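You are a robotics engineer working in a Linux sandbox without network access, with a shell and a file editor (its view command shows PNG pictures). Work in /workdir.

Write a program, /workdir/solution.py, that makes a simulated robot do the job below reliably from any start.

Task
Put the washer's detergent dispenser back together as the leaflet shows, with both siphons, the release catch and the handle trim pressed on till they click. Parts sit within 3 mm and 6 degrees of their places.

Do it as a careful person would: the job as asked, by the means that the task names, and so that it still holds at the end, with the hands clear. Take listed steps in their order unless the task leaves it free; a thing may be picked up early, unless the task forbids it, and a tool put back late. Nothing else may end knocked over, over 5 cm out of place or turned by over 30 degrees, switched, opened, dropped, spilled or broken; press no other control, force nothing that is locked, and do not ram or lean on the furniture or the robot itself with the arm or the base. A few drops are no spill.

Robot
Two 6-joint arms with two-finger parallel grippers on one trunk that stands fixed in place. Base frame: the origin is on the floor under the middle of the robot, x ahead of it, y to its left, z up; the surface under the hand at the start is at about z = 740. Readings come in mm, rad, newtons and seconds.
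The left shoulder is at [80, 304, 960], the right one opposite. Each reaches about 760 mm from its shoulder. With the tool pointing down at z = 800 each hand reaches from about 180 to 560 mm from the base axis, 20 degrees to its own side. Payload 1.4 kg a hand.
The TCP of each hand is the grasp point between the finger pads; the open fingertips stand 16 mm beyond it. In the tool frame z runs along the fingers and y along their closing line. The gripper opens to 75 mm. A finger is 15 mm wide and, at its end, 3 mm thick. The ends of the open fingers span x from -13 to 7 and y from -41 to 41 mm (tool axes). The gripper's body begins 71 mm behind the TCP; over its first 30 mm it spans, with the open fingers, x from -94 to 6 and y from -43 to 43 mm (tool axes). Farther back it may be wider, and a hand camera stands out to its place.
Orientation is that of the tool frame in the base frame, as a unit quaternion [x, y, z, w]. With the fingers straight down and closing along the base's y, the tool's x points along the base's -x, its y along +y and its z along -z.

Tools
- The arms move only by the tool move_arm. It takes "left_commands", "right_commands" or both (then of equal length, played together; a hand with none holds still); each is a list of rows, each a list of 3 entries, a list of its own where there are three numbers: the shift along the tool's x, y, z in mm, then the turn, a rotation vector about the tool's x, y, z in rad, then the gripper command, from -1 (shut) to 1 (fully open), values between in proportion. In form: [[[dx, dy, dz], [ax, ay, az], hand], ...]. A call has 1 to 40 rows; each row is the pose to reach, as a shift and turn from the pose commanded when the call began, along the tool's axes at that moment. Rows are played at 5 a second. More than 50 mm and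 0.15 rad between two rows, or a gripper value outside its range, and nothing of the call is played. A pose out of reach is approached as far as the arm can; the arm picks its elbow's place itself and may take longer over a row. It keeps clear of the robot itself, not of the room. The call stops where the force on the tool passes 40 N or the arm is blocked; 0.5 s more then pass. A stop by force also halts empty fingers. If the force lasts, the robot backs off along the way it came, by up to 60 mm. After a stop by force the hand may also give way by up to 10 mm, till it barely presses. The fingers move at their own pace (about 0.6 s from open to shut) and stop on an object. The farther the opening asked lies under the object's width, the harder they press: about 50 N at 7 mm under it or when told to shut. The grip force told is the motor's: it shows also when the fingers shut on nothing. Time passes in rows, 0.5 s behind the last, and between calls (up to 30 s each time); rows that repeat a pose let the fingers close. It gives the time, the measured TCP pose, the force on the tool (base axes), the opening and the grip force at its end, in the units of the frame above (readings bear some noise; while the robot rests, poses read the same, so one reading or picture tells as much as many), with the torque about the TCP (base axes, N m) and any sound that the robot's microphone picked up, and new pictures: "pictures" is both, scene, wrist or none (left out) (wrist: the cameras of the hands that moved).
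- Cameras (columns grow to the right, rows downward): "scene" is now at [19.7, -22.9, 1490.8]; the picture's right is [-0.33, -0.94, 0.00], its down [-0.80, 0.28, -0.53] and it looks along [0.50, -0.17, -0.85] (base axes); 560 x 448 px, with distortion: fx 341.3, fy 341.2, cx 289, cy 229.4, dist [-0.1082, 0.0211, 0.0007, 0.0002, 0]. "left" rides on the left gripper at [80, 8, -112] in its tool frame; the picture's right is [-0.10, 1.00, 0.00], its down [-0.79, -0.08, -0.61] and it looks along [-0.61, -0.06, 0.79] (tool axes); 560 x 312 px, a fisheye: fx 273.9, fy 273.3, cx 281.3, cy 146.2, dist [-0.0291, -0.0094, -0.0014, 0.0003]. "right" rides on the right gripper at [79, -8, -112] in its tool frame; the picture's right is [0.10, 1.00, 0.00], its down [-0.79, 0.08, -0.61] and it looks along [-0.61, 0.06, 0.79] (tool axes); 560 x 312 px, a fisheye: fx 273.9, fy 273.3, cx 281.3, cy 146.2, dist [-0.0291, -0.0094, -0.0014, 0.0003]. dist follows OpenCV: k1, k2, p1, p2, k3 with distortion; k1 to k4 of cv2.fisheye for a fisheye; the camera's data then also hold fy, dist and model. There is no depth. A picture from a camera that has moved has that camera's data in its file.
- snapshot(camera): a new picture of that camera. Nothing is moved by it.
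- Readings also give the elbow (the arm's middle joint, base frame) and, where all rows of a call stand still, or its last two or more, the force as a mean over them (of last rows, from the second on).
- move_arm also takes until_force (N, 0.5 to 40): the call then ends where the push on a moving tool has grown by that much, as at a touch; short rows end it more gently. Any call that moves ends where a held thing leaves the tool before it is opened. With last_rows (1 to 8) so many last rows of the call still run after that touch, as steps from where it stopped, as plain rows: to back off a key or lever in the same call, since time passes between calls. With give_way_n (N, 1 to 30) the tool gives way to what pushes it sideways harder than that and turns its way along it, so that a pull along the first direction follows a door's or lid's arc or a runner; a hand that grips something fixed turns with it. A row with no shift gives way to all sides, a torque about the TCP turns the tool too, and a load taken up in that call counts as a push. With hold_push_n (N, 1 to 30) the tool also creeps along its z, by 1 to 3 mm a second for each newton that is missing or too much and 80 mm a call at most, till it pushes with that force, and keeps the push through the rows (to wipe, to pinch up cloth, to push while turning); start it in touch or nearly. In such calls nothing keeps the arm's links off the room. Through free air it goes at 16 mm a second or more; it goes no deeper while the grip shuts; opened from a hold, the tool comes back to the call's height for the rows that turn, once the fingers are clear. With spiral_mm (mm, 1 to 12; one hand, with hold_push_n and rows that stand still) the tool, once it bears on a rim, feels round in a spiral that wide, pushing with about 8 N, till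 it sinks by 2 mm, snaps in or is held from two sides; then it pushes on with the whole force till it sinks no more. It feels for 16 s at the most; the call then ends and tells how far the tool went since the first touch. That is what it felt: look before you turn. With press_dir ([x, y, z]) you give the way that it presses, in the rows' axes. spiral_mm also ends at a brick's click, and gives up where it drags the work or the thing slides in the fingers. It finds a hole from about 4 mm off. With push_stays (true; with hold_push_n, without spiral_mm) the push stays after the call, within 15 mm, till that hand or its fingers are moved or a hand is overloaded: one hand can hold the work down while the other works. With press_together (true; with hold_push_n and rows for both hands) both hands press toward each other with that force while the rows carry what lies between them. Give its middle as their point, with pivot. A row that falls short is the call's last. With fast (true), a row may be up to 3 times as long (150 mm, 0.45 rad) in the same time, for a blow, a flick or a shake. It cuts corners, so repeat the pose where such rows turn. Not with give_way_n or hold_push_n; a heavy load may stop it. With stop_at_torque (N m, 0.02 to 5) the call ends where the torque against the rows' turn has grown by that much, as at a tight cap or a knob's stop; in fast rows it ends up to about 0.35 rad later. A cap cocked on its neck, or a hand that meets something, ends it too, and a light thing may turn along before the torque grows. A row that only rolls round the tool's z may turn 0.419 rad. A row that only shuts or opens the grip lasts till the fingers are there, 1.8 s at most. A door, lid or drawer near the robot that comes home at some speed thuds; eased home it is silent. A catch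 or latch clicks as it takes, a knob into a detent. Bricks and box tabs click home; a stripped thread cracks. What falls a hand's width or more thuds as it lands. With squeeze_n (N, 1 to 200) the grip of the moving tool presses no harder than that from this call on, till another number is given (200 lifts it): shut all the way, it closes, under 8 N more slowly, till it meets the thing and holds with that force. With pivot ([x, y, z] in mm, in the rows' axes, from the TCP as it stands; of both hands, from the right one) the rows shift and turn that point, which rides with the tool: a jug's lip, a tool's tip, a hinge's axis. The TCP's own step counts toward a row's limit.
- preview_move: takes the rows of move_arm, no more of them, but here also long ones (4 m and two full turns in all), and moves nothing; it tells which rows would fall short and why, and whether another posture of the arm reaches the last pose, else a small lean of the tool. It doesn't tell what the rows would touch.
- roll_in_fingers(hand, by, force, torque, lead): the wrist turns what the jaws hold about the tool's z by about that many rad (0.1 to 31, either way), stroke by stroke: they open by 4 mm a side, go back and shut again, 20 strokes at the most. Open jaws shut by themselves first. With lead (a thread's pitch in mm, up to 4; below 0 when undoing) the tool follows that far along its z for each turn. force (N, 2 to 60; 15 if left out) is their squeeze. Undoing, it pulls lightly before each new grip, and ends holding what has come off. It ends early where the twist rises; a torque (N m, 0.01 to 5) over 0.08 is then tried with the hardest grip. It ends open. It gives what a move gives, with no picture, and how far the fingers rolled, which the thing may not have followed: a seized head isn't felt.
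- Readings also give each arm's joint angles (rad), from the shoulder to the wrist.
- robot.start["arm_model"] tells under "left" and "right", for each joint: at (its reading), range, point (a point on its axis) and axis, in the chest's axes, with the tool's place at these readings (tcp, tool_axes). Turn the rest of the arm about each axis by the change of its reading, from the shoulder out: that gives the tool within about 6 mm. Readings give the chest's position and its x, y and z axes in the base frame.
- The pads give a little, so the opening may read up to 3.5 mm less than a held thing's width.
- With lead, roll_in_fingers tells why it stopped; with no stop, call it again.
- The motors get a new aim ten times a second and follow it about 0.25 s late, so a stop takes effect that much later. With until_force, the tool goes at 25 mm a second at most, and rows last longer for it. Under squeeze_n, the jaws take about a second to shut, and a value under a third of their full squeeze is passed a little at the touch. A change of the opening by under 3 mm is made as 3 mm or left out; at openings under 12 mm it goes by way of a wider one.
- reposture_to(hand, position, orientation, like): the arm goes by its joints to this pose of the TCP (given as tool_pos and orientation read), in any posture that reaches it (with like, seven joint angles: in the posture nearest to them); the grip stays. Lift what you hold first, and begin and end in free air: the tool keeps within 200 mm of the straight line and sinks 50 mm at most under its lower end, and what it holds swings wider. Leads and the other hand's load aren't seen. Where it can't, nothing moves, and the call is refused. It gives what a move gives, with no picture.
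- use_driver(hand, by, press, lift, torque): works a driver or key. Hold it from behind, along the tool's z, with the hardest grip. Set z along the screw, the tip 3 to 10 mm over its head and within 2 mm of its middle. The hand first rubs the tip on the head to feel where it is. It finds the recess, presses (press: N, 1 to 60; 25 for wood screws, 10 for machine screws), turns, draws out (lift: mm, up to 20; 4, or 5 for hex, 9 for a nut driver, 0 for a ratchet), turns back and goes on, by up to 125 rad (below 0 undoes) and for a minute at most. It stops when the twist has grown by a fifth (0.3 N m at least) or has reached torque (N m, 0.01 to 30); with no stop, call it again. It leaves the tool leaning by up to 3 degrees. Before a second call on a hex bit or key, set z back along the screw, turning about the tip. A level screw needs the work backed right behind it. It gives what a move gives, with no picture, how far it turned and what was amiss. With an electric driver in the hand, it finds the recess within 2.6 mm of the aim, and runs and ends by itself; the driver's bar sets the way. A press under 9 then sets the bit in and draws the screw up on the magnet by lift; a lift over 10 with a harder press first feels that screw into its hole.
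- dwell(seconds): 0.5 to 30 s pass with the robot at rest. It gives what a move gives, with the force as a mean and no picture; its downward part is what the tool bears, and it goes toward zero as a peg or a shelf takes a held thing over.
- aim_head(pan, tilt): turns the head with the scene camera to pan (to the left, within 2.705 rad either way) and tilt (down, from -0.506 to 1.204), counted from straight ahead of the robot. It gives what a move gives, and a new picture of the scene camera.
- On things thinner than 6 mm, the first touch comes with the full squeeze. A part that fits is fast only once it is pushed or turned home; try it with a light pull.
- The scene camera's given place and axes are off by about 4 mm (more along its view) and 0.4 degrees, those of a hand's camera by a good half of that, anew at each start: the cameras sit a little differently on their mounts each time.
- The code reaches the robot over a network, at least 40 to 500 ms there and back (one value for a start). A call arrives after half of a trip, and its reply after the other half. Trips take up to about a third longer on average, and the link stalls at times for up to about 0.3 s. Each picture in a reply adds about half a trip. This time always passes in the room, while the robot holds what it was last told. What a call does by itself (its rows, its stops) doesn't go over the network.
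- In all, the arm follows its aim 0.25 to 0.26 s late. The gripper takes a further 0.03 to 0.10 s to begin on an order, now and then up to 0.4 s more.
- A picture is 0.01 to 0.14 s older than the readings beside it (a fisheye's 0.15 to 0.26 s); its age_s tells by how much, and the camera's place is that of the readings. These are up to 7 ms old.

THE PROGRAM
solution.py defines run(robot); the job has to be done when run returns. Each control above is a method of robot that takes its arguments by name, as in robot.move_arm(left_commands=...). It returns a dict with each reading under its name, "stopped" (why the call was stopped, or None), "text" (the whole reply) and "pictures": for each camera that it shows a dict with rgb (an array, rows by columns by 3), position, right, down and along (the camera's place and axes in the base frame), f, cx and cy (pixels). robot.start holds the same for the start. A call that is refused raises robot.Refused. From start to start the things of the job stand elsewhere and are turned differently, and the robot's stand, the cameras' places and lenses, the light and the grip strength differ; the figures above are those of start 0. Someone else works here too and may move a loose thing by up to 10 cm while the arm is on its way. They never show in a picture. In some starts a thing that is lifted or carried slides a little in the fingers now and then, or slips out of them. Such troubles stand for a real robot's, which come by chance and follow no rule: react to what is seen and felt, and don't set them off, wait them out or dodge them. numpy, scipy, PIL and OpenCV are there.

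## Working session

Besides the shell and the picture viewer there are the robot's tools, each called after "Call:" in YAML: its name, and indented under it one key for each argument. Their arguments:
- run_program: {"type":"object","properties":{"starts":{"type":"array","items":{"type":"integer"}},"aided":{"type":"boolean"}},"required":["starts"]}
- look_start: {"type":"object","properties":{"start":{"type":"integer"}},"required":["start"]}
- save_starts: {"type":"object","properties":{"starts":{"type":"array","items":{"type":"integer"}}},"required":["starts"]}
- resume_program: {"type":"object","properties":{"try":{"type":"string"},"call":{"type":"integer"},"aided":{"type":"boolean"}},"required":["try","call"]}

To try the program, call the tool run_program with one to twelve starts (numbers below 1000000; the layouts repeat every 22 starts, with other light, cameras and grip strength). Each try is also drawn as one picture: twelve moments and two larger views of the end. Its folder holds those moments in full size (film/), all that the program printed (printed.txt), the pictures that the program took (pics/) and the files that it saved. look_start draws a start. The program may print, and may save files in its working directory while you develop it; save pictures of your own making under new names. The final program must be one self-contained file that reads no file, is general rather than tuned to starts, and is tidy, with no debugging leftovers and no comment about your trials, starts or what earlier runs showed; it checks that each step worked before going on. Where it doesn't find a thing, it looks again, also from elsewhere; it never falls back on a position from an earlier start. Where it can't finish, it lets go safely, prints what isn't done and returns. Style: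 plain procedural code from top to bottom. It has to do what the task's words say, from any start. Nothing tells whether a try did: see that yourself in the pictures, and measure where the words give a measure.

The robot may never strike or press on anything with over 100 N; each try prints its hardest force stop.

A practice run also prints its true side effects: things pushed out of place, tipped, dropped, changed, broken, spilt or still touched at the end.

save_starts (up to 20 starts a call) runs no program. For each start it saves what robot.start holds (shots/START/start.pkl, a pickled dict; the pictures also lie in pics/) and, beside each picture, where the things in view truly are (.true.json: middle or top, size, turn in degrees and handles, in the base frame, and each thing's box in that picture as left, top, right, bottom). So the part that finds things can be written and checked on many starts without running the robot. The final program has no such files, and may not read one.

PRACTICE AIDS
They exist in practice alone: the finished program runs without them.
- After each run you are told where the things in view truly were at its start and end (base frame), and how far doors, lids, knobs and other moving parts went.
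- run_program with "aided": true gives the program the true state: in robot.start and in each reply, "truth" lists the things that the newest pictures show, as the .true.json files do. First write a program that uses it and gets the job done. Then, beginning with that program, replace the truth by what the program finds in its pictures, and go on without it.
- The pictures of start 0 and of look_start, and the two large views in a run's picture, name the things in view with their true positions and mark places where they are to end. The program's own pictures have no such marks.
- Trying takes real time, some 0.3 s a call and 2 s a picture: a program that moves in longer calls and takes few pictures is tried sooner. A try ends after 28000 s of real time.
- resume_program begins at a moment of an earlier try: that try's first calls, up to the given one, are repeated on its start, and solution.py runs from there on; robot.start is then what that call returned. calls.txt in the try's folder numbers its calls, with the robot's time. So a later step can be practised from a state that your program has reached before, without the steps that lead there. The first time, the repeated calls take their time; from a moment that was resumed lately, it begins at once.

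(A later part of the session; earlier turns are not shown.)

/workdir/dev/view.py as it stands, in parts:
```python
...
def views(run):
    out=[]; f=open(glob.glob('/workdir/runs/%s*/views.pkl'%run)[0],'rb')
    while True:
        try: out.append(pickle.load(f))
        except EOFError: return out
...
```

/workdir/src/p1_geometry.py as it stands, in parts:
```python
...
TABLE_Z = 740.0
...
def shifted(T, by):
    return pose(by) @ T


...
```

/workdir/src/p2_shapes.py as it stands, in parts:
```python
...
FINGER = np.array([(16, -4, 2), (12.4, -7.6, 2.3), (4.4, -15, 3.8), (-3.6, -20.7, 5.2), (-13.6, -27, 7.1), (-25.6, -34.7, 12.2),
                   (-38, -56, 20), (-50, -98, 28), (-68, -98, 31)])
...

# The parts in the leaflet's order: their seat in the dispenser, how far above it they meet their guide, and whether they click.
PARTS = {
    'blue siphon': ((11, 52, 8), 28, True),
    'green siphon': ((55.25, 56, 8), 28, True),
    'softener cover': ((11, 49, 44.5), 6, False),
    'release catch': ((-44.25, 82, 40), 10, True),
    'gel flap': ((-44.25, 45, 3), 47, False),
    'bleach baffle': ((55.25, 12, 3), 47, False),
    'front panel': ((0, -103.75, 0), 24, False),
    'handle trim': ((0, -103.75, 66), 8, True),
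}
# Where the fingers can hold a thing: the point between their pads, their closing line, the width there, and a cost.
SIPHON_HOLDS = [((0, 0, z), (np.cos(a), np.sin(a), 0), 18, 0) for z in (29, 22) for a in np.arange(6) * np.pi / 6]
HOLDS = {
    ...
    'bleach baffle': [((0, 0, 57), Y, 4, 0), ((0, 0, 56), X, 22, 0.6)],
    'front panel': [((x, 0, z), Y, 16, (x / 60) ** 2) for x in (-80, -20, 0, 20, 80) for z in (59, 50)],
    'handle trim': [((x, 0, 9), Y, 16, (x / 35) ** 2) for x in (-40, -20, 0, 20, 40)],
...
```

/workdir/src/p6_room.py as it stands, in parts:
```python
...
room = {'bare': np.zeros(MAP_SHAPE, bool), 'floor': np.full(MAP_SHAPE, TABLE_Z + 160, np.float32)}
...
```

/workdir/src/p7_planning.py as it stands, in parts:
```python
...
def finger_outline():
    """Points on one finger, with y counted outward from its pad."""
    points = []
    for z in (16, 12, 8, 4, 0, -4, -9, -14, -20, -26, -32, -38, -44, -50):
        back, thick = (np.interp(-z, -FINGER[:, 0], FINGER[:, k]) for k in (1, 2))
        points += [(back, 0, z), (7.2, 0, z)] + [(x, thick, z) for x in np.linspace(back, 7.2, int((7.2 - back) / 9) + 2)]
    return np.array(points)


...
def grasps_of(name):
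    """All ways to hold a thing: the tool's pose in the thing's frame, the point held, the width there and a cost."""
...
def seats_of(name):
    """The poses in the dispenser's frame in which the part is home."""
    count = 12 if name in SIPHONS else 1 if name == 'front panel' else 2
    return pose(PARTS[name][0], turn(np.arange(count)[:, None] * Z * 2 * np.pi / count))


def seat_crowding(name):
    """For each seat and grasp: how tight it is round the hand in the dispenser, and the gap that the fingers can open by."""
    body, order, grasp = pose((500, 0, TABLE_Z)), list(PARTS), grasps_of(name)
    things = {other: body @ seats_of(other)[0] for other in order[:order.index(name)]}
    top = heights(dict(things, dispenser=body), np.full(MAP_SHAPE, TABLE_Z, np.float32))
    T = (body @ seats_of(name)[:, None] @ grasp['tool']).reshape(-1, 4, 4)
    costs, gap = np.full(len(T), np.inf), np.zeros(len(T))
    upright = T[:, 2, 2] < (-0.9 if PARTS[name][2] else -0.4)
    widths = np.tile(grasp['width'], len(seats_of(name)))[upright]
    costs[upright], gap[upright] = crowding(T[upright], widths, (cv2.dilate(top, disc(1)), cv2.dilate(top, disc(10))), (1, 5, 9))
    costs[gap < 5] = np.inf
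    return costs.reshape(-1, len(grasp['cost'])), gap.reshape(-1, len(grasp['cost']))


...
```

```bash
cd /workdir; cut -c1-200 runs/018_start2/printed.txt | head -230
```

```text
room leaflet 1.00 [ 810.2 -251.4  869.6]
room dispenser 0.70 [ 430.8 -261.2  765. ]
room front panel 1.00 [647.   48.7 776.5]
room rest 1.00 [505.7 -16.1 750. ]
room gel flap 1.00 [456.9  29.6 778.5]
room bleach baffle 0.87 [466.  -69.3 778.5]
room softener cover 0.90 [ 381.5 -387.8  753. ]
room release catch 0.99 [ 431.4 -452.9  751. ]
room blue siphon 0.77 [ 378.  -110.1  749. ]
room green siphon 0.93 [ 608.6 -547.3  749. ]
room handle trim 0.99 [ 381.8 -526.1  747. ]
      #0 work pose: stay 15.9 move 15.8 there 12.9 ['blue siphon']
right w4+24 lean 0->0 skew 0 roll 8->96 m 0.66 0.37 to [ 310. -200.] up [0. 0. 1.] yaw -90 gap 24
calib right 0.99 [ 426.5 -265.4  742.4] [-0.   1.5  1.4  1.4 -0.6 -0.6] [17.9 -1.  13.2]
calib right 0.97 [ 429.1 -265.1  742.3] [-0.1  1.2  1.4  1.4  0.  -0.9] [17.   1.2 10.5]
calib right 0.99 [ 428.9 -264.2  741.3] [ 0.   1.1  1.4  1.6  0.  -1. ] [17.3  0.8  9.6]
calib right 0.99 [ 429.5 -265.   742.4] [ 0.1  0.7  1.5  1.9 -0.1 -1. ] [18.6  0.   7.2]
inspect blue siphon right 0.93 [ 374.6 -111.5  748.4] [ 1. -0.  0.]
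      #1 mouth blue siphon 35.0 0.97
plan blue siphon 5.0 left w18+23 lean 49->-39 skew 14 roll 65->89 m 0.71 0.50 to [295.   0.] up [0. 0. 1.] yaw 149 gap 24
calib left 0.99 [ 428.9 -265.4  742.3] [-0.1  0.6  0.6  0.6 -0.7  0.6] [7.5 2.3 4.5]
calib left 0.97 [ 429.9 -265.8  742.7] [ 0.   0.7  0.8  0.6 -0.5  0.4] [8.3 2.4 5.6]
calib left 0.98 [ 428.6 -264.7  741.7] [ 0.   0.8  0.3  0.8 -0.4  0.8] [7.3 2.5 4.3]
calib left 0.94 [ 428.9 -265.   741.9] [ 0.1  0.8  0.4  0.8 -0.2  0.9] [7.3 2.6 4.3]
  pick 0.79 [37.2 -1.6 40.8][-1.6 -1.2 -0.8]
      #2   pick 0.44 [12.4  0.  11.2][ 0.1 -0.2 -0.3]
      #3 work pose: stay 15.4 move 15.3 there 12.4 ['blue siphon']
right w4+24 lean 0->0 skew 0 roll 7->96 m 0.67 0.37 to [ 310. -200.] up [0. 0. 1.] yaw -90 gap 24
inspect blue siphon right 0.95 [ 373.7 -111.9  748.6] [ 1.  0. -0.]
      #4 mouth blue siphon 0.0 0.95
plan blue siphon 5.0 left w18+23 lean 49->-39 skew 15 roll 65->89 m 0.71 0.50 to [295.   0.] up [0. 0. 1.] yaw 149 gap 24
  pick 0.89 [37.2 -0.6 41.5][-0.8 -0.8 -0.1]
      #5   pick 0.38 [11.6 -1.1 11.9][ 0.1 -0.1 -0.4]
      #6 work pose: stay 15.4 move 15.3 there 12.3 ['blue siphon']
right w4+24 lean 0->0 skew 0 roll 7->96 m 0.67 0.37 to [ 310. -200.] up [0. 0. 1.] yaw -90 gap 24
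inspect blue siphon right 0.92 [ 373.9 -112.1  748.5] [ 1.  0. -0.]
      #7 mouth blue siphon 0.0 0.94
plan blue siphon 5.0 left w18+23 lean 49->-39 skew 14 roll 66->89 m 0.70 0.50 to [295.   0.] up [0. 0. 1.] yaw 149 gap 24
  pick 0.91 [36.9 -0.  42.4][ 0.1 -0.8  0.1]
      #8   pick 0.62 [10.7  2.2 13.8][-1.9  0.5 -0.9]
      #9   pick 0.35 [0.5 0.2 0.8][-0.3  0.  -0.1]
      #10   shut 16.8 [2.2 0.  2.3][ 0. -0.  0.]
  lifted 0.94 16.5 [ 3.6 -0.7 -1.6][-0.2 -0.8 -0.2]
      #11   over spot 0.78 16.5 [ 4.6 -0.  -1.2][-0.1 -0.8 -0.1]
      #12   down [ 0.3 -1.7 -5. ][-0.2  0.1  0.1]
  down [-1.  -2.5 -5.4][-0.2  0.8  0.1]
  put 0.78 [-4.4 -3.4 -7.3][0.2 1.  0.1]
      #13 work pose: stay 12.9 move 10.9 there 9.5 []
right w4+24 lean 0->0 skew 0 roll 7->96 m 0.67 0.37 to [ 310. -200.] up [0. 0. 1.] yaw -90 gap 24
  pick 0.98 [ 0.   1.  48.9][ 0.2 -0.9 -0.1]
      #14   pick 0.95 [ 1.8  0.3 18.4][0. 0. 0.]
      #15   pick 0.92 [ 2.9 -0.2  1.1][0.  0.3 0. ]
      #16   pick 0.91 [-1.8 -2.8 -1.2][-0.2 -0.4  0.2]
      #17   pick 0.92 [ 0.4 -0.4 -0.3][-0.2  0.1  0.1]
      #18   shut 5.8 [ 0.4  0.  -0.3][ 0.   0.1 -0. ]
  lifted 0.98 5.8 [ 0.3 -1.2 -0.3][-0.6  0.2  1.4]
      #19   over spot 0.96 5.8 [ 0.2 -1.3 -0.3][-0.7  0.2  1.5]
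      #20   down [-0.3 -1.2  1.7][-0.1 -0.2 -0.1]
  put 0.93 [-0.8 -0.7  1.8][-0.1 -0.7 -0.2]
      #21 work pose: stay 9.5 move 10.9 there 9.5 []
inspect blue siphon right 0.76 [294.6  -4.7 756.7] [-0. -0.  1.]
      #22 mouth blue siphon 35.0 1.05
plan blue siphon 0.7 right w18+24 lean 0->0 skew 0 roll 55->-68 m 0.83 0.66 to SEAT up [0. 0. 1.] yaw -90 gap 9
  pick 0.92 [-5.2  2.7 48.2][-0.6 -1.3  5.6]
      #23   pick 0.96 [ 1.3 -6.8 24.9][1.  0.7 0.7]
      #24   pick 0.83 [ 1.8 -1.  -2.1][-0.2 -0.1  0.1]
      #25   pick 0.87 [ 0.9  0.6 -1.2][-0.3 -0.1 -0.2]
      #26   pick 0.84 [-0.2  0.9 -0.7][ 0.   0.  -0.4]
      #27   shut 16.2 [-0.2 -0.  -0.7][-0.  0.  0.]
  lifted 0.94 16.2 [-0.6  0.2 -0.8][ 0.1  0.  -0. ]
      #28   ins 0.97 0.94 [ 0.1 -2.9 57.9][ 0.   0.9 -0.1] hand [-0.5  0.4 -0.8][ 0.2  0.  -0. ]
      #29   ins 0.96 0.82 [-0.8  0.5 32.7][ 0.3 -0.   0.2] hand [-0.5  0.4 -0.8][0.2 0.1 0. ]
      #30   ins 0.97 0.75 [-0.8 -0.5 34. ][ 0.2  0.1 -0.2] hand [-0.4  0.4 -0.9][0.2 0.1 0. ]
      #31   ins 0.96 0.81 [-0.1  0.9 32.4][-0.3 -0.2  0. ] hand [-0.4  0.4 -0.9][0.1 0.1 0. ]
      #32   ins 0.98 0.79 [ 0.5 -1.4 32.9][-0.3  0.   0. ] hand [-0.4  0.4 -0.9][0.1 0.2 0. ]
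      #33   ins 0.98 0.80 [ 0.4 -0.5 32.5][-0.1  0.   0.2] hand [-0.4  0.4 -0.9][0.1 0.2 0. ]
      #34   ins 0.97 0.75 [-0.2 -0.7 32.6][-0.   0.1  0. ] hand [-0.4  0.4 -1. ][0.1 0.2 0. ]
      #35    >> stopped in row 14 (right hand): touch [ 1.   1.  -0.1] t=327
  ins 0.98 0.72 [ 0.1 -0.6 -1.6][-0.  -0.4 -0.2] hand [-0.3  0.2 -1. ][0.  0.2 0. ]
      #36    >> stopped in row 4 (right hand): touch [0.4 0.8 1.1] t=329
  ins 0.98 0.78 [ -0.1 -15.4   3.1][-29.7  -0.6  -0.3] hand [-1.3 -0.  -1.9][ -0.2 -29.4  -0. ]
      #37    >> stopped in row 3 (right hand): touch [0.7 0.8 0.1] t=330
  ins 0.99 0.77 [ -0.2 -15.5   3.2][-29.6  -0.7  -0.3] hand [-1.3 -0.1 -1.9][ -0.3 -29.4  -0.1]
      #38    >> stopped in row 4 (right hand): touch [0.7 0.6 0.7] t=332
  ins 0.99 0.83 [ -0.1 -15.5   3.3][-29.6  -0.7  -0.3] hand [-1.4 -0.1 -1.9][ -0.3 -29.4  -0.1]
      #39   released 0.98 0.70 [11.4 35.7 11.1][-29.6  -0.6  -0.1]
      #40 inspect green siphon right 0.97 [ 612.1 -556.4  749.1] [ 1. -0. -0.]
      #41 mouth green siphon 0.0 0.75
plan green siphon 6.4 right w18+24 lean 30->30 skew 0 roll -26->-32 m 0.00 0.24 to [385. 162.] up [1. 0. 0.] yaw 0 gap 24
  pick 0.93 [19.1 -2.8 43.9][-0. -0. -0.]
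      #42   pick 0.90 [17.5  3.1 16.6][-0.8  1.1  0.1]
      #43   pick 0.80 [-2.5 -1.7  0.3][-0.2 -0.4 -1.8]
      #44   pick 0.76 [0.6 0.4 1.6][-0.   0.4  0.2]
      #45   pick 0.66 [-2.8 -1.1  2.3][1.4 0.1 1.8]
      #46   shut 16.8 [-2.8 -0.   2.3][-0.   0.1 -0. ]
  lifted 0.77 16.8 [-2.7  0.3  2.3][-0.1  0.2 -0.1]
      #47   over spot 0.89 16.8 [-2.7  0.4  2.3][-0.   0.2 -0. ]
      #48   down [-0.8  1.   2.1][ 0.1  0.5 -0.2]
  put 0.88 [-1.   1.8  3.1][-0.8  0.1 -0.2]
      #49 inspect green siphon left 0.79 [385.9 179.8 747.8] [ 1. -0. -0.]
      #50 mouth green siphon 0.0 0.81
plan green siphon 4.0 left w18+24 lean 49->-39 skew 0 roll -91->88 m 0.47 0.52 to [295.   0.] up [0. 0. 1.] yaw 149 gap 24
  pick 0.74 [38.1  0.2 29.5][0.7 1.2 1.6]
      #51   pick 0.52 [16.9 -3.3 17.3][2.4 0.5 0.6]
      #52   pick 0.69 [-1.   0.1  2.6][0.2 0.  0.9]
      #53   pick 0.62 [ 1.3 -4.1  2.2][-1.8  0.1 -2.8]
      #54   pick 0.98 [-4.   3.6  1.4][-0.3  0.1  1.1]
      #55   shut 16.8 [-4.   0.   1.4][ 0.   0.1 -0. ]
  lifted 0.94 16.8 [-4.3 -0.2  1.4][-0.1  0.1 -0.1]
      #56   over spot 1.00 16.8 [-4.2 -0.3  1.4][-0.1  0.1 -0.1]
      #57   down [-0.5 -1.6 -3.5][-0.1  0.1  0.1]
  put 0.83 [ 1.5 -1.2 -3.7][-0.1  0.1  0.1]
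      #58 inspect green siphon left 0.74 [294.5  -0.4 756.8] [0. 0. 1.]
      #59 mouth green siphon 35.0 1.03
plan green siphon 0.8 right w18+24 lean 0->0 skew 0 roll 69->-66 m 0.83 0.47 to SEAT up [0. 0. 1.] yaw -89 gap 5
  pick 0.00 [-0.3  1.9 50.1][-0.2 -0.2  0.2]
      #60 inspect green siphon right 0.00 [294.5  -0.4 757.5] [ 0. -0.  1.]
inspect green siphon right 0.00 [294.5  -0.4 757.5] [ 0. -0.  1.]
room green siphon 0.89 [260.  -55.  757.5]
      #61 inspect green siphon right 0.79 [252.1 -58.1 754.6] [-0.  0.  1.]
      #62 mouth green siphon 35.0 0.99
plan green siphon 0.8 right w18+24 lean 0->0 skew 0 roll -21->88 m 0.93 0.40 to SEAT up [0. 0. 1.] yaw -89 gap 5
  pick 0.69 [-3.  -1.3 50.7][ 0.2 -0.9  5.5]
      #63   pick 0.77 [ 6.4 -1.3 21.5][-0.2  0.9  0.8]
      #64   pick 0.68 [ 1.8  0.8 -0.4][-0.1  0.  -0.1]
      #65   pick 0.69 [-1.3 -0.3 -0.3][-0.1 -0.2 -0.4]
      #66   shut 16.8 [-1.3  0.  -0.3][ 0.  -0.2  0. ]
  lifted 0.97 16.8 [-1.4  0.1 -0.5][ 0.1 -0.1  0. ]
      #67   ins 0.99 0.83 [ 1.3  1.7 55.7][0.1 0.8 0.2] hand [-1.3  0.2 -0.6][ 0.2 -0.   0. ]
      #68   ins 0.99 0.56 [-2.3  1.  33.4][-0.2 -0.  -0.3] hand [-1.4  0.3 -0.6][ 0.3 -0.   0. ]
      #69   ins 0.99 0.61 [ 0.3 -1.4 33.4][-0.2 -0.3 -0. ] hand [-1.4  0.4 -0.7][0.5 0.  0. ]
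      #70   ins 0.99 0.75 [ 0.6 14.8 36.9][29.8 -0.  -0.1] hand [ 0.6  0.1 -0.3][  0.4 -29.7   0.1]
      #71   ins 0.97 0.75 [-4.9 -5.5 36.1][-1.2  0.9 -0.1] hand [ 0.6  0.  -0.3][  0.4 -29.7   0.1]
      #72   ins 0.96 0.69 [-0.4 -1.2 33.9][-0.3  0.   0.1] hand [ 0.6  0.1 -0.3][  0.4 -29.7   0.1]
      #73   ins 0.97 0.65 [-0.3 -0.7 33.7][ 0.   0.1 -0.2] hand [ 0.6  0.2 -0.3][  0.4 -29.7   0.1]
      #74    >> stopped in row 11 (right hand): touch [0.1 0.2 0.5] t=524
  ins 0.96 0.71 [  2.4 -18.4  17.4][-31.2  -0.7  -0.4] hand [-0.6 -0.4 -2.1][ 0.6  0.3 -0. ]
      #75    >> stopped in row 3 (right hand): touch [ 0.1 -0.6 -0.7] t=526
  ins 0.96 0.69 [  2.8 -18.6  17.6][-31.2  -0.9  -0.6] hand [-0.6 -0.3 -2.1][ 0.7  0.3 -0. ]
      #76    >> stopped in row 4 (right hand): touch [ 0.7  0.4 -0.3] t=527
  ins 0.97 0.69 [  2.1 -19.1  18.4][-31.4  -0.8  -0.6] hand [-0.5 -0.3 -2. ][ 0.7  0.3 -0. ]
      #77    >> stopped in row 3 (right hand): touch [ 0.5 -0.6 -0.4] t=529
  ins 0.97 0.72 [  2.4 -18.3  17.4][-31.1  -1.   -0.4] hand [-0.5 -0.1 -2.1][ 0.8  0.3 -0. ]
      #78   released 0.99 0.07 [57.2 39.1 25.9][-31.2  -0.9  -0.3]
      #79 inspect softener cover right 1.00 [ 378.9 -392.2  751.5] [ 0. -0.  1.]
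      #80 plan softener cover 0.1 right w6+24 lean 0->0 skew 0 roll -18->91 m 0.90 0.47 to SEAT up [0. 0. 1.] yaw -89 gap 9
  pick 0.94 [-3.8 -1.4 49.4][-0.1 -0.  -0.5]
      #81   pick 0.99 [ 3.5  0.6 22. ][-0.2  0.4  0.1]
      #82   pick 0.91 [ 2.2  0.5 -0.7][-0.2  0.3  0.2]
      #83   pick 0.97 [ 0.6 -2.  -0.6][-0.2 -0.1  0.4]
      #84   pick 0.97 [-0.3 -0.6  0.1][-0.1 -0.1 -0. ]
      #85   shut 5.0 [-0.3  0.   0.1][ 0.  -0.1  0. ]
  lifted 1.00 5.0 [-0.4  0.2  0.2][ 0.1 -0.1 -0. ]
      #86   ins 0.99 0.93 [ 2.1 -2.  35. ][0.4 0.5 0.1] hand [-0.   0.1  0.2][-0.  -0.1 -0.1]
      #87   ins 1.00 0.98 [-1.7 -1.3 11.9][0.3 0.3 0.2] hand [0.1 0.1 0.2][-0.  -0.3 -0.2]
      #88   ins 1.00 0.95 [-0.7 -0.2 11.2][ 0.1 -0.   0.1] hand [0.2 0.1 0.1][-0.1 -0.4 -0.2]
      #89   ins 0.99 0.96 [ 1.  -0.  11.3][0.2 0.1 0.1] hand [0.2 0.1 0. ][-0.1 -0.5 -0.2]
      #90   ins 1.00 0.96 [-0.2  0.3 10.6][ 0.1  0.1 -0.2] hand [0.2 0.  0.1][-0.2 -0.6 -0.2]
      #91    >> stopped in row 8 (right hand): touch [ 0.1 -0.1  0.8] t=571
  ins 0.99 0.97 [-0.1  0.4 -1.6][ 0.  -0.  -0.1] hand [0.3 0.  0. ][-0.2 -0.6 -0.2]
      #92   released 1.00 0.97 [10.9 49.2 42.9][-0.1  0.2 -0.1]
      #93 inspect release catch right 0.98 [ 428.5 -459.1  749.9] [0. 0. 1.]
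      #94 plan release catch 0.6 right w19+24 lean 0->0 skew 0 roll -33->2 m 0.72 0.84 to SEAT up [-0. -0.  1.] yaw 89 gap 9
  pick 0.98 [-4.3 -0.  48.1][-0.8 -0.7 -0.2]
      #95   pick 1.00 [ 3.4  3.  24.3][-0.7  0.6 -0.3]
      #96   pick 0.98 [ 0.7 -0.4 -0.6][ 0.3 -0.1 -0.2]
      #97   shut 18.2 [ 0.7 -0.  -0.6][-0.  -0.1  0. ]
  lifted 0.97 18.2 [ 0.5  0.2 -0.7][ 0.1 -0.1  0. ]
      #98   ins 0.97 0.85 [-1.9  0.7 37.2][-0.1  0.4 -0. ] hand [ 0.5  0.1 -0.7][ 0.  -0.1 -0. ]
      #99   ins 0.98 0.75 [ 2.9  0.7 18.7][-0.3 -0.8  0. ] hand [ 0.5  0.  -0.7][-0.  -0.1  0. ]
      #100   ins 0.98 0.87 [ 1.2  1.  15.7][-0.3 -0.2 -0.1] hand [ 0.5  0.1 -0.6][-0.1 -0.1  0.1]
      #101   ins 0.98 0.95 [-0.1 -0.3 14.6][0.  0.1 0.1] hand [ 0.4  0.1 -0.6][-0.1 -0.1  0. ]
      #102    >> stopped in row 7 (right hand): touch [0.2 0.6 1.3] t=608
  ins 0.98 0.93 [-2.8 -0.8  9.2][-0.   0.7  0. ] hand [ 0.4  0.1 -0.6][-0.1 -0.1  0. ]
      #103    >> stopped in row 5 (right hand): touch [ 0.9 -0.5 -0.4] t=610
  ins 0.97 0.95 [-3.8 -0.9  9.3][0.  0.8 0. ] hand [ 0.5  0.1 -0.6][-0.1 -0.1  0. ]
      #104    >> stopped in row 5 (right hand): touch [-1.8  0.1  0.5] t=612
  ins 0.95 0.93 [-4.9 -1.   9.1][0. 1. 0.] hand [ 0.5  0.1 -0.6][-0.1 -0.1 -0. ]
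      #105    >> stopped in row 5 (right hand): touch [-4.   0.2  0.6] t=614
  ins 0.94 0.93 [-4.9 -1.2  9.4][0.2 1.  0.1] hand [ 0.4  0.1 -0.6][-0.1 -0.1 -0. ]
      #106   released 0.93 0.97 [-38.5  83.5  48.4][ -1.5   0.5 179.1]
      #107 inspect gel flap left 0.93 [455.   28.  776.7] [-0. -0.  1.]
      #108 plan gel flap 0.6 right w4+24 lean 9->9 skew 0 roll -54->9 m 0.14 0.88 to SEAT up [0. 0. 1.] yaw -90 gap 9
  pick 0.84 [ 1.5 -0.3 50.8][-0.8 -0.5 -0.5]
      #109   pick 0.88 [ 4.2  2.4 17.6][-0.1 -0.5 -0.5]
      #110   pick 0.93 [-2.8 -2.1 -8.6][ 1.2 -0.7  0.1]
      #111   pick 0.93 [ 1.9 -0.5  2.1][-0.7  0.5  0.2]
      #112   pick 0.90 [4.4 1.3 5.9][-0.5  0.2 -0.1]
      #113   shut 3.0 [4.4 0.  5.9][0.  0.2 0. ]
  lifted 0.94 3.0 [3.8 0.3 5.9][0.2 0.3 0.1]
      #114   ins 0.95 0.90 [ 1.7 -1.7 77.2][0.5 0.3 0.5] hand [3.7 0.4 5.8][0.3 0.3 0.1]
      #115   ins 0.97 0.90 [-2.9  1.2 52.2][ 0.5  0.5 -0.5] hand [3.5 0.3 5.8][0.3 0.3 0.3]
      #116   ins 0.97 0.93 [-0.2  0.5 52.4][ 0.1 -0.  -0.3] hand [3.5 0.2 5.8][0.3 0.3 0.4]
      #117   ins 0.96 0.84 [-2.7  0.  -4.1][-0.2 -0.2 -0.3] hand [3.8 0.2 5.9][0.3 0.2 0.4]
      #118   released 0.97 1.00 [-48.1  44.5  -2.3][-0.2 -0.2  0.5]
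      #119 inspect bleach baffle right 0.91 [465.4 -69.7 779.3] [-0. -0.  1.]
      #120 plan bleach baffle 0.0 right w4+24 lean 0->0 skew 0 roll -62->19 m 0.42 0.68 to SEAT up [0. 0. 1.] yaw -90 gap 9
  pick 0.93 [ 0.   1.7 50.1][-0.3 -0.4 -0.8]
      #121   pick 0.94 [ 0.7  1.4 21.8][ 0.  -0.2  0.2]
      #122   pick 0.93 [ 0.7  1.  -0.2][-0.1 -0.3 -0.1]
      #123   shut 3.0 [ 0.7  0.  -0.2][ 0.  -0.3  0. ]
  lifted 0.80 3.0 [ 0.5  0.1 -0.2][ 0.1 -0.2 -0. ]
      #124   ins 0.91 0.87 [-1.1 -0.2 74.6][0.5 0.7 0.2] hand [ 0.5  0.3 -0.2][ 0.1 -0.2  0. ]
      #125   ins 0.90 0.82 [-1.6 -0.6 52.7][0.3 0.1 0.1] hand [ 0.1  0.3 -0.3][ 0.  -0.2  0. ]
      #126   ins 0.91 0.92 [-1.8  0.6 52.4][-0.   0.1 -0.3] hand [-0.7  0.4 -0.4][-0.1 -0.1  0.1]
      #127   ins 0.94 0.91 [ 0.6 -0.6 52. ][ 0.1 -0.2  0.2] hand [-0.8  0.4 -0.4][-0.1 -0.1  0. ]
      #128   ins 0.95 0.89 [ 0.  -0.8 52.1][-0.2 -0.  -0.2] hand [-0.8  0.4 -0.4][-0.1 -0.1  0. ]
      #129   ins 0.92 0.90 [ 0.1 -0.6 52. ][-0.   0.  -0.1] hand [-0.8  0.4 -0.4][-0.  -0.1 -0. ]
      #130    >> stopped in row 17 (right hand): touch [ 0.5 -0.6  0.1] t=718
  ins 0.91 0.94 [-0.6 -0.1 13.2][ 0.1 -0.4 -0.1] hand [-0.8  0.4 -0.4][-0.  -0.1 -0.1]
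      #131   released 0.97 1.00 [54.8 11.8 15.5][-0.1 -0.5  0.1]
      #132 inspect front panel left 0.91 [656.8  50.6 772.1] [-0. -0.  1.]
      #133 plan front panel 3.4 left w16+24 lean 50->50 skew 0 roll -43->-59 m 0.12 0.47 to [288.  90.] up [0. 0. 1.] yaw 0 gap 24
  pick 0.66 [51.8 -5.9 18.6][0.4 1.  0.1]
      #134   pick 0.18 [10.5  2.6  8.6][-0.4 -0.2  0.6]
      #135 inspect front panel left 0.87 [657.6  51.  772.8] [-0.  0.  1.]
      #136 plan front panel 3.4 left w16+24 lean 50->50 skew 0 roll -43->-59 m 0.11 0.47 to [288.  90.] up [0. 0. 1.] yaw 0 gap 24
  pick 0.66 [43.4 -7.  27.6][1.  1.3 0.2]
      #137   pick 0.52 [16.8  0.7  9.8][0.  0.2 0.5]
      #138   pick 0.45 [ 4.4 -1.8  2.8][0.4 0.4 0.2]
      #139   pick 0.41 [-1.9 -0.1 -0.4][-0.1 -0.1 -0.3]
      #140   pick 0.43 [-1.1  0.2  0.1][-0.3 -0.3 -0.1]
      #141   shut 15.5 [-1.1  0.   0.1][ 0.  -0.3  0. ]
  lifted 0.25 15.5 [-1.1  0.   0.1][ 0.  -0.3  0. ]
      #142   over spot 0.17 15.5 [-1.1  0.   0.1][ 0.  -0.3  0. ]
      #143   down [6.3 3.  1.7][ 0.3 -1.5  0. ]
  put 0.71 [-6.2  4.1 -1.7][0.2 0.2 0.1]
      #144 inspect front panel left 0.97 [300.2  76.1 773.7] [-0.  0.  1.]
      #145 plan front panel 0.1 right w16+24 lean 0->0 skew 0 roll -29->34 m 0.46 0.81 to SEAT up [0. 0. 1.] yaw -89 gap 9
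  pick 0.94 [-1.   3.2 46.9][-0.8 -1.3 -0.5]
```

```bash
cd /workdir; cut -c1-200 runs/018_start2/printed.txt | tail -n +230; cat runs/020_start2/printed.txt | cut -c1-220 | head -40; cat dev/r1.py
```

```text
  pick 0.94 [-1.   3.2 46.9][-0.8 -1.3 -0.5]
      #146   pick 0.85 [ 3.9  2.  20.2][-1.   0.3 -0.2]
      #147   pick 0.86 [ 1.9 -1.9 -1.4][ 0.2 -0.2  0.2]
      #148   pick 0.85 [ 0.4 -1.7 -2.5][ 0.  -0.5  0.4]
      #149   pick 0.74 [-1.6 -0.5 -2.9][-0.4 -0.1 -0.2]
      #150   shut 15.5 [-1.6  0.  -2.9][ 0.  -0.1  0. ]
  lifted 0.70 15.5 [-1.5 -0.  -3. ][-0.  -0.1 -0.2]
      #151   ins 0.97 0.96 [-3.5 -0.6 53.8][ 0.2  4.6 -0.1] hand [-0.8 -0.4 -5.2][-0.2 -4.1  0.4]
      #152   ins 0.95 0.98 [-0.9 -0.5 29.1][ 0.4  0.3 -0.5] hand [-0.9 -0.4 -5.3][-0.2 -4.1  0.4]
      #153   ins 0.96 0.98 [-2.  -0.4 30.8][-0.1 -0.  -0.2] hand [-0.9 -0.4 -5.3][-0.2 -4.1  0.5]
      #154   ins 0.94 0.98 [-1.2 -0.8 30.6][-0.2  0.2 -0. ] hand [-0.8 -0.4 -5.3][-0.2 -4.1  0.4]
      #155   ins 0.97 0.87 [-0.9 -0.3 26.4][ 0.  -0.  -0.3] hand [-0.8 -0.4 -5.4][-0.3 -4.1  0.5]
      #156   ins 0.96 0.87 [-0.2 -0.3 28.2][-0.1 -0.1 -0.3] hand [-0.8 -0.4 -5.5][-0.3 -4.1  0.5]
      #157    >> stopped in row 13 (right hand): touch [1.7 1.1 1.8] t=853
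  ins 0.97 0.91 [-1.2  0.2 10.1][-0.  -0.2 -0.4] hand [-0.8 -0.4 -5.5][-0.3 -4.1  0.5]
      #158   released 0.94 0.80 [   1.5 -103.8   10.2][-0.2 -0.1 -0. ]
      #159 inspect handle trim right 0.86 [ 381.4 -533.3  745.4] [-0. -0.  1.]
      #160 plan handle trim 0.6 right w16+24 lean 0->0 skew 0 roll 45->33 m 0.79 0.76 to SEAT up [-0. -0.  1.] yaw 90 gap 9
  pick 0.97 [ 0.2  0.  55.9][ 0.3 -0.2  0.6]
      #161   pick 0.99 [ 1.4 -0.5 16.8][ 0.1 -0.4 -0.2]
      #162   pick 0.94 [ 1.9 -1.3  1.3][ 0.3 -0.8 -0.4]
      #163   pick 0.93 [ 1.  -0.9  1.5][ 0.1 -0.1 -0. ]
      #164   pick 0.93 [-0.1  0.2  1.6][ 0.1 -0.1  0. ]
      #165   shut 15.0 [-0.1 -0.   1.6][-0.  -0.1 -0. ]
  lifted 0.90 15.0 [-0.2  0.5  1.6][ 0.2 -0.2  0.2]
      #166   ins 0.98 0.61 [ 1.  -1.3 37.6][-0.6 -0.4 -0.4] hand [-0.5  0.4  1.6][ 0.2 -0.2  0.2]
      #167   ins 0.93 0.57 [ 0.7  1.2 12.2][-0.2 -0.1  0. ] hand [-0.5  0.4  1.7][ 0.2 -0.1  0.1]
      #168   ins 0.96 0.57 [-1.2  0.3 13.5][0.  0.1 0.4] hand [-0.5  0.4  1.7][ 0.2 -0.1  0.2]
      #169   ins 0.95 0.59 [-0.   0.7 12.7][ 0.1 -0.   0.2] hand [-0.6  0.4  1.7][ 0.2 -0.1  0.2]
      #170   ins 0.97 0.56 [-0.   0.4 13.3][ 0.   0.  -0.1] hand [-0.6  0.5  1.8][ 0.2 -0.   0.1]
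      #171   ins 0.97 0.56 [1.5 0.8 0.2][ 0.1 -0.1 -0.1] hand [-0.6  0.5  1.8][ 0.2 -0.   0.2]
      #172    >> stopped in row 5 (right hand): touch [0.3 0.2 1.9] t=906
  ins 0.92 0.51 [ 0.7 -0.7  0.8][-0.2  0.4 -0.7] hand [-0.6  0.5  1.7][ 0.2 -0.   0.1]
      #173    >> stopped in row 5 (right hand): touch [0.1 0.1 1.7] t=908
  ins 0.98 0.54 [ 0.7 -0.8  1.6][-0.3  0.7 -0.7] hand [-0.6  0.5  1.7][ 0.2 -0.   0.1]
      #174    >> stopped in row 6 (right hand): touch [-0.3 -0.2  1.2] t=910
  ins 0.96 0.55 [ 0.7 -0.7  2.5][-0.4  0.6 -0.7] hand [-0.5  0.5  1.7][ 0.2 -0.   0.1]
      #175   released 0.95 0.55 [  -3.1 -103.3   68.2][ -0.9  -0.4 179.6]
      #176 
(["stopped in row 14 (right hand): the force on the tool changed by as much as was asked; the commanded pose now lies on the row's line, as far along as the tool got"], ['arm_model'])
0 [[740.0, 790.0], [748.0, 784.0]] [0.1 0.1 0.5] ([], [])
14 [[740.0, 790.0], [759.0, 795.0]] [ 0.   0.6 -2. ] ([], [])
-8 [[740.0, 790.0], [748.0, 783.0]] [-1.6  0.5  7. ] ([], [])
14 [[740.0, 790.0], [760.0, 796.0]] [ 0.8  0.3 -2.4] ([], [])
-16 [[740.0, 790.0], [747.0, 782.0]] [-4.2  1.  16.2] (['heard: snap'], ['heard'])
14 [[748.0, 803.0], [758.0, 794.0]] [-0.3 -0.5 -3.9] ([], [])
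-24 [[740.0, 790.0], [747.0, 782.0]] [-7.  -0.4 23.8] ([], [])
14 [[749.0, 804.0], [759.0, 794.0]] [-0.9  0.  -4.8] ([], [])
def odd(r): return [l for l in r['text'].split('\n') if l and not l.startswith(('left_','right_','chest','head pan','time:','left joints','right joints'))], [k for k in r if not k.startswith(('left','right','chest','head','time','text','stopped','truth','pictures'))]
def zs(r): return [t['foot_top_z'] for t in r['truth'] if 'blue' in t['name'] or 'disp' in t['name']]
def run(robot):
    restore(robot); hand='right'; s=hands[hand]; name=s['load'][0]; print(odd(robot.start))
    base=s['aim'].copy()
    for depth in (0,8,16,24):
        for d in (-depth,14):
            end=shifted(base,Z*d); r=play(robot,hand,line(s['aim'],end,4)+[end]*4,'wrist'); print(d,zs(r),np.array(r['right_force']),odd(r))
```

View /workdir/start0/pics/000_scene.png

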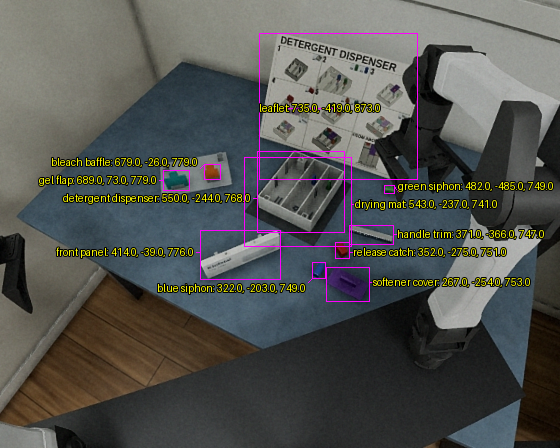

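```bash
cd /workdir; python - <<'E'
import re
p='src/p2_shapes.py'; s=open(p).read()
s=s.replace("""



# The parts in the leaflet's order""","""

# The parts in the leaflet's order""")
s=s.replace("""'blue siphon': ((11, 52, 8), 28, True),
    'green siphon': ((55.25, 56, 8), 28, True),
    'softener cover': ((11, 49, 44.5), 6, False),
    'release catch': ((-44.25, 82, 40), 10, True),""","""'blue siphon': ((11, 52, 7.5), 27.5, True),
    'green siphon': ((55.25, 56, 7.5), 27.5, True),
    'softener cover': ((11, 49, 44), 6, False),
    'release catch': ((-44.25, 82, 40), 9, True),""")
s=s.replace("""'front panel': ((0, -103.75, 0), 24, False),
    'handle trim': ((0, -103.75, 66), 8, True),""","""'front panel': ((0, -103.75, 1.5), 22, False),
    'handle trim': ((0, -103.75, 67.5), 7, True),""")
s=s.replace("for z in (29, 22) for a","for z in (31, 22) for a")
s=s.replace("for x in (-80, -20, 0, 20, 80) for z in (59, 50)]","for x in (-80, -20, 0, 20, 80) for z in (60, 50)]")
open(p,'w').write(s)
p='src/p7_planning.py'; s=open(p).read()
s=s.replace("""        back, thick = (np.interp(-z, -FINGER[:, 0], FINGER[:, k]) for k in (1, 2))
""","""        back, thick = np.interp(-z, -FINGER[:, 0], FINGER[:, 1]), 2 + 0.39 * (16 - z)
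""")
s=s.replace("""    T = (body @ seats_of(name)[:, None] @ grasp['tool']).reshape(-1, 4, 4)
""","""    T = shifted((body @ seats_of(name)[:, None] @ grasp['tool']).reshape(-1, 4, 4), -Z * 2.5)
""")
open(p,'w').write(s)
E
cat > tmp/g3.py <<'E'
exec(open('/workdir/dev/off.py').read())
room['floor'][:]=TABLE_Z
for n in PARTS:
    g=grasps_of(n); c,gap=seat_crowding(n); s,b=np.nonzero(np.isfinite(c))
    T=seats_of(n)[s]@g['tool'][b]; tip=T[:,:3,3]+16*T[:,:3,2]
    lean=np.degrees(np.arccos(-T[:,2,2])); tot=c[s,b]+g['cost'][b]+(lean/30)**2
    print(n,len(s),'of',c.size)
    seen=set()
    for k in np.argsort(tot):
        key=(round(lean[k]),round(tip[k,2]),round(np.degrees(np.arctan2(T[k,1,1],T[k,0,1])))%180,gap[s[k],b[k]])
        if key in seen: continue
        seen.add(key); print('   lean %d tipz %d closing %d gap %d'%key,'%.2f'%tot[k])
        if len(seen)>7: break
E
python tmp/g3.py
```

```text
blue siphon 184 of 10368
   lean 0 tipz 32 closing 90 gap 9 0.49
   lean 10 tipz 29 closing 90 gap 9 0.51
   lean 0 tipz 34 closing 90 gap 9 0.56
   lean 10 tipz 32 closing 90 gap 9 0.60
   lean 10 tipz 23 closing 90 gap 9 0.60
   lean 0 tipz 36 closing 90 gap 9 0.64
   lean 10 tipz 25 closing 90 gap 9 0.68
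   lean 10 tipz 34 closing 90 gap 9 0.68
green siphon 124 of 10368
   lean 10 tipz 29 closing 90 gap 9 0.51
   lean 0 tipz 34 closing 90 gap 9 0.56
   lean 10 tipz 32 closing 90 gap 9 0.60
   lean 0 tipz 36 closing 90 gap 9 0.64
   lean 10 tipz 34 closing 90 gap 9 0.68
   lean 10 tipz 25 closing 90 gap 9 0.68
   lean 10 tipz 28 closing 90 gap 9 0.75
   lean 10 tipz 37 closing 90 gap 9 0.75
softener cover 486 of 728
   lean 0 tipz 57 closing 0 gap 9 0.09
   lean 0 tipz 60 closing 0 gap 9 0.16
   lean 10 tipz 57 closing 0 gap 9 0.20
   lean 0 tipz 62 closing 0 gap 9 0.24
   lean 10 tipz 60 closing 0 gap 9 0.28
   lean 10 tipz 62 closing 0 gap 9 0.35
   lean 0 tipz 57 closing 90 gap 9 0.49
   lean 20 tipz 57 closing 0 gap 9 0.53
release catch 146 of 1728
   lean 0 tipz 55 closing 90 gap 9 0.24
   lean 10 tipz 55 closing 90 gap 9 0.35
   lean 0 tipz 41 closing 0 gap 9 0.40
   lean 0 tipz 47 closing 0 gap 9 0.40
   lean 0 tipz 50 closing 0 gap 9 0.49
   lean 0 tipz 44 closing 0 gap 9 0.49
   lean 10 tipz 41 closing 0 gap 9 0.51
   lean 10 tipz 47 closing 0 gap 9 0.51
gel flap 280 of 744
   lean 0 tipz 50 closing 90 gap 9 0.00
   lean 0 tipz 53 closing 90 gap 9 0.09
   lean 10 tipz 50 closing 90 gap 9 0.11
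   lean 0 tipz 56 closing 90 gap 9 0.16
   lean 10 tipz 53 closing 90 gap 9 0.20
   lean 0 tipz 58 closing 90 gap 9 0.24
   lean 10 tipz 56 closing 90 gap 9 0.28
   lean 10 tipz 58 closing 90 gap 9 0.35
bleach baffle 282 of 744
   lean 0 tipz 50 closing 90 gap 9 0.00
   lean 0 tipz 53 closing 90 gap 9 0.09
   lean 10 tipz 50 closing 90 gap 9 0.11
   lean 0 tipz 56 closing 90 gap 9 0.16
   lean 10 tipz 53 closing 90 gap 9 0.20
   lean 0 tipz 58 closing 90 gap 9 0.24
   lean 10 tipz 56 closing 90 gap 9 0.28
   lean 10 tipz 58 closing 90 gap 9 0.35
front panel 251 of 1294
   lean 0 tipz 54 closing 90 gap 9 0.09
   lean 0 tipz 57 closing 90 gap 9 0.16
   lean 10 tipz 55 closing 90 gap 9 0.20
   lean 0 tipz 60 closing 90 gap 9 0.24
   lean 10 tipz 57 closing 90 gap 9 0.28
   lean 10 tipz 60 closing 90 gap 9 0.35
   lean 20 tipz 55 closing 90 gap 9 0.53
   lean 20 tipz 57 closing 90 gap 9 0.61
handle trim 140 of 2160
   lean 0 tipz 72 closing 90 gap 9 0.16
   lean 0 tipz 74 closing 90 gap 9 0.24
   lean 10 tipz 72 closing 90 gap 9 0.28
   lean 10 tipz 75 closing 90 gap 9 0.35
   lean 20 tipz 75 closing 90 gap 9 0.68
```

```bash
cd /workdir; cat > tmp/t1.py <<'E'
import sys; A=sys.argv; __name__='x'; exec(open('/workdir/dev/view.py').read())
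V=views('018')
print(V[119]['truth'][0])
for i in (113,114,117,118,119,131,132,158,159,160,172,176):
    print(i,[(t['name'][:8],t['centre'],t['size'],t['yaw']) for t in V[i]['truth'] if any(k in t['name'] for k in('disp','flap','baff','panel','trim'))])
E
python tmp/t1.py; ls runs/018_start2; python dev/view.py 018 420 4 109,110,111,112,113,114,117,118:flap%
```

```text
{'name': 'detergent dispenser', 'centre': [311.0, -203.0, 765.0], 'size': [156.0, 190.0, 50.0], 'yaw': 180.0, 'tilt': 0, 'foot_top_z': [740.0, 790.0]}
113 [('detergen', [311.0, -203.0, 765.0], [156.0, 190.0, 50.0], 180.0), ('gel flap', [455.0, 29.0, 779.0], [60.0, 4.0, 65.0], -84.0), ('bleach b', [466.0, -71.0, 779.0], [38.0, 4.0, 65.0], -84.0), ('front pa', [656.0, 53.0, 776.0], [190.0, 29.0, 73.0], -70.0), ('handle t', [381.0, -530.0, 747.0], [110.0, 16.0, 14.0], 93.0)]
114 [('detergen', [311.0, -203.0, 765.0], [156.0, 190.0, 50.0], 180.0), ('gel flap', [453.0, 26.0, 814.0], [60.0, 4.0, 65.0], -84.0), ('bleach b', [466.0, -71.0, 779.0], [38.0, 4.0, 65.0], -84.0), ('front pa', [656.0, 53.0, 776.0], [190.0, 29.0, 73.0], -70.0), ('handle t', [381.0, -530.0, 747.0], [110.0, 16.0, 14.0], 93.0)]
117 [('detergen', [311.0, -203.0, 765.0], [156.0, 190.0, 50.0], 180.0), ('gel flap', [353.0, -249.0, 833.0], [60.0, 4.0, 65.0], -180.0), ('bleach b', [466.0, -71.0, 779.0], [38.0, 4.0, 65.0], -84.0), ('front pa', [656.0, 53.0, 776.0], [190.0, 29.0, 73.0], -70.0), ('handle t', [381.0, -530.0, 747.0], [110.0, 16.0, 14.0], 93.0)]
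118 [('detergen', [311.0, -203.0, 765.0], [156.0, 190.0, 50.0], 180.0), ('gel flap', [356.0, -248.0, 777.0], [60.0, 4.0, 65.0], -180.0), ('bleach b', [466.0, -71.0, 779.0], [38.0, 4.0, 65.0], -84.0), ('front pa', [656.0, 53.0, 776.0], [190.0, 29.0, 73.0], -70.0), ('handle t', [381.0, -530.0, 747.0], [110.0, 16.0, 14.0], 93.0)]
119 [('detergen', [311.0, -203.0, 765.0], [156.0, 190.0, 50.0], 180.0), ('gel flap', [356.0, -248.0, 777.0], [60.0, 4.0, 65.0], -180.0), ('bleach b', [466.0, -71.0, 779.0], [38.0, 4.0, 65.0], -84.0), ('front pa', [656.0, 53.0, 776.0], [190.0, 29.0, 73.0], -70.0), ('handle t', [381.0, -530.0, 747.0], [110.0, 16.0, 14.0], 93.0)]
131 [('detergen', [311.0, -203.0, 765.0], [156.0, 190.0, 50.0], 180.0), ('gel flap', [356.0, -248.0, 776.0], [60.0, 4.0, 65.0], -180.0), ('bleach b', [255.0, -215.0, 794.0], [38.0, 4.0, 65.0], 180.0), ('front pa', [656.0, 53.0, 776.0], [190.0, 29.0, 73.0], -70.0), ('handle t', [381.0, -530.0, 747.0], [110.0, 16.0, 14.0], 93.0)]
132 [('detergen', [311.0, -203.0, 765.0], [156.0, 190.0, 50.0], 180.0), ('gel flap', [356.0, -248.0, 776.0], [60.0, 4.0, 65.0], -180.0), ('bleach b', [255.0, -215.0, 794.0], [38.0, 4.0, 65.0], 180.0), ('front pa', [656.0, 53.0, 776.0], [190.0, 29.0, 73.0], -70.0), ('handle t', [381.0, -530.0, 747.0], [110.0, 16.0, 14.0], 93.0)]
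158 [('detergen', [310.0, -204.0, 765.0], [156.0, 190.0, 50.0], -179.0), ('gel flap', [355.0, -248.0, 776.0], [60.0, 4.0, 65.0], -179.0), ('bleach b', [254.0, -217.0, 794.0], [38.0, 4.0, 65.0], -179.0), ('front pa', [309.0, -106.0, 783.0], [190.0, 29.0, 73.0], -179.0), ('handle t', [381.0, -530.0, 747.0], [110.0, 16.0, 14.0], 93.0)]
159 [('detergen', [310.0, -204.0, 765.0], [156.0, 190.0, 50.0], -179.0), ('gel flap', [355.0, -248.0, 776.0], [60.0, 4.0, 65.0], -179.0), ('bleach b', [254.0, -217.0, 794.0], [38.0, 4.0, 65.0], -179.0), ('front pa', [309.0, -106.0, 778.0], [190.0, 29.0, 73.0], -179.0), ('handle t', [381.0, -530.0, 747.0], [110.0, 16.0, 14.0], 93.0)]
160 [('detergen', [310.0, -204.0, 765.0], [156.0, 190.0, 50.0], -179.0), ('gel flap', [355.0, -248.0, 776.0], [60.0, 4.0, 65.0], -179.0), ('bleach b', [254.0, -217.0, 794.0], [38.0, 4.0, 65.0], -179.0), ('front pa', [309.0, -106.0, 778.0], [190.0, 29.0, 73.0], -179.0), ('handle t', [381.0, -530.0, 747.0], [110.0, 16.0, 14.0], 93.0)]
172 [('detergen', [310.0, -204.0, 765.0], [156.0, 190.0, 50.0], -179.0), ('gel flap', [355.0, -248.0, 776.0], [60.0, 4.0, 65.0], -179.0), ('bleach b', [254.0, -217.0, 794.0], [38.0, 4.0, 65.0], -179.0), ('front pa', [308.0, -106.0, 778.0], [190.0, 29.0, 73.0], -179.0), ('handle t', [308.0, -99.0, 816.0], [110.0, 16.0, 14.0], -179.0)]
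176 [('detergen', [309.0, -204.0, 765.0], [156.0, 190.0, 50.0], -179.0), ('gel flap', [354.0, -248.0, 776.0], [60.0, 4.0, 65.0], -179.0), ('bleach b', [253.0, -218.0, 794.0], [38.0, 4.0, 65.0], -179.0), ('front pa', [306.0, -107.0, 778.0], [190.0, 29.0, 73.0], -179.0), ('handle t', [306.0, -101.0, 816.0], [110.0, 16.0, 14.0], -179.0)]
calls.txt
film
film.png
pics
printed.txt
solution.py
views.pkl
```

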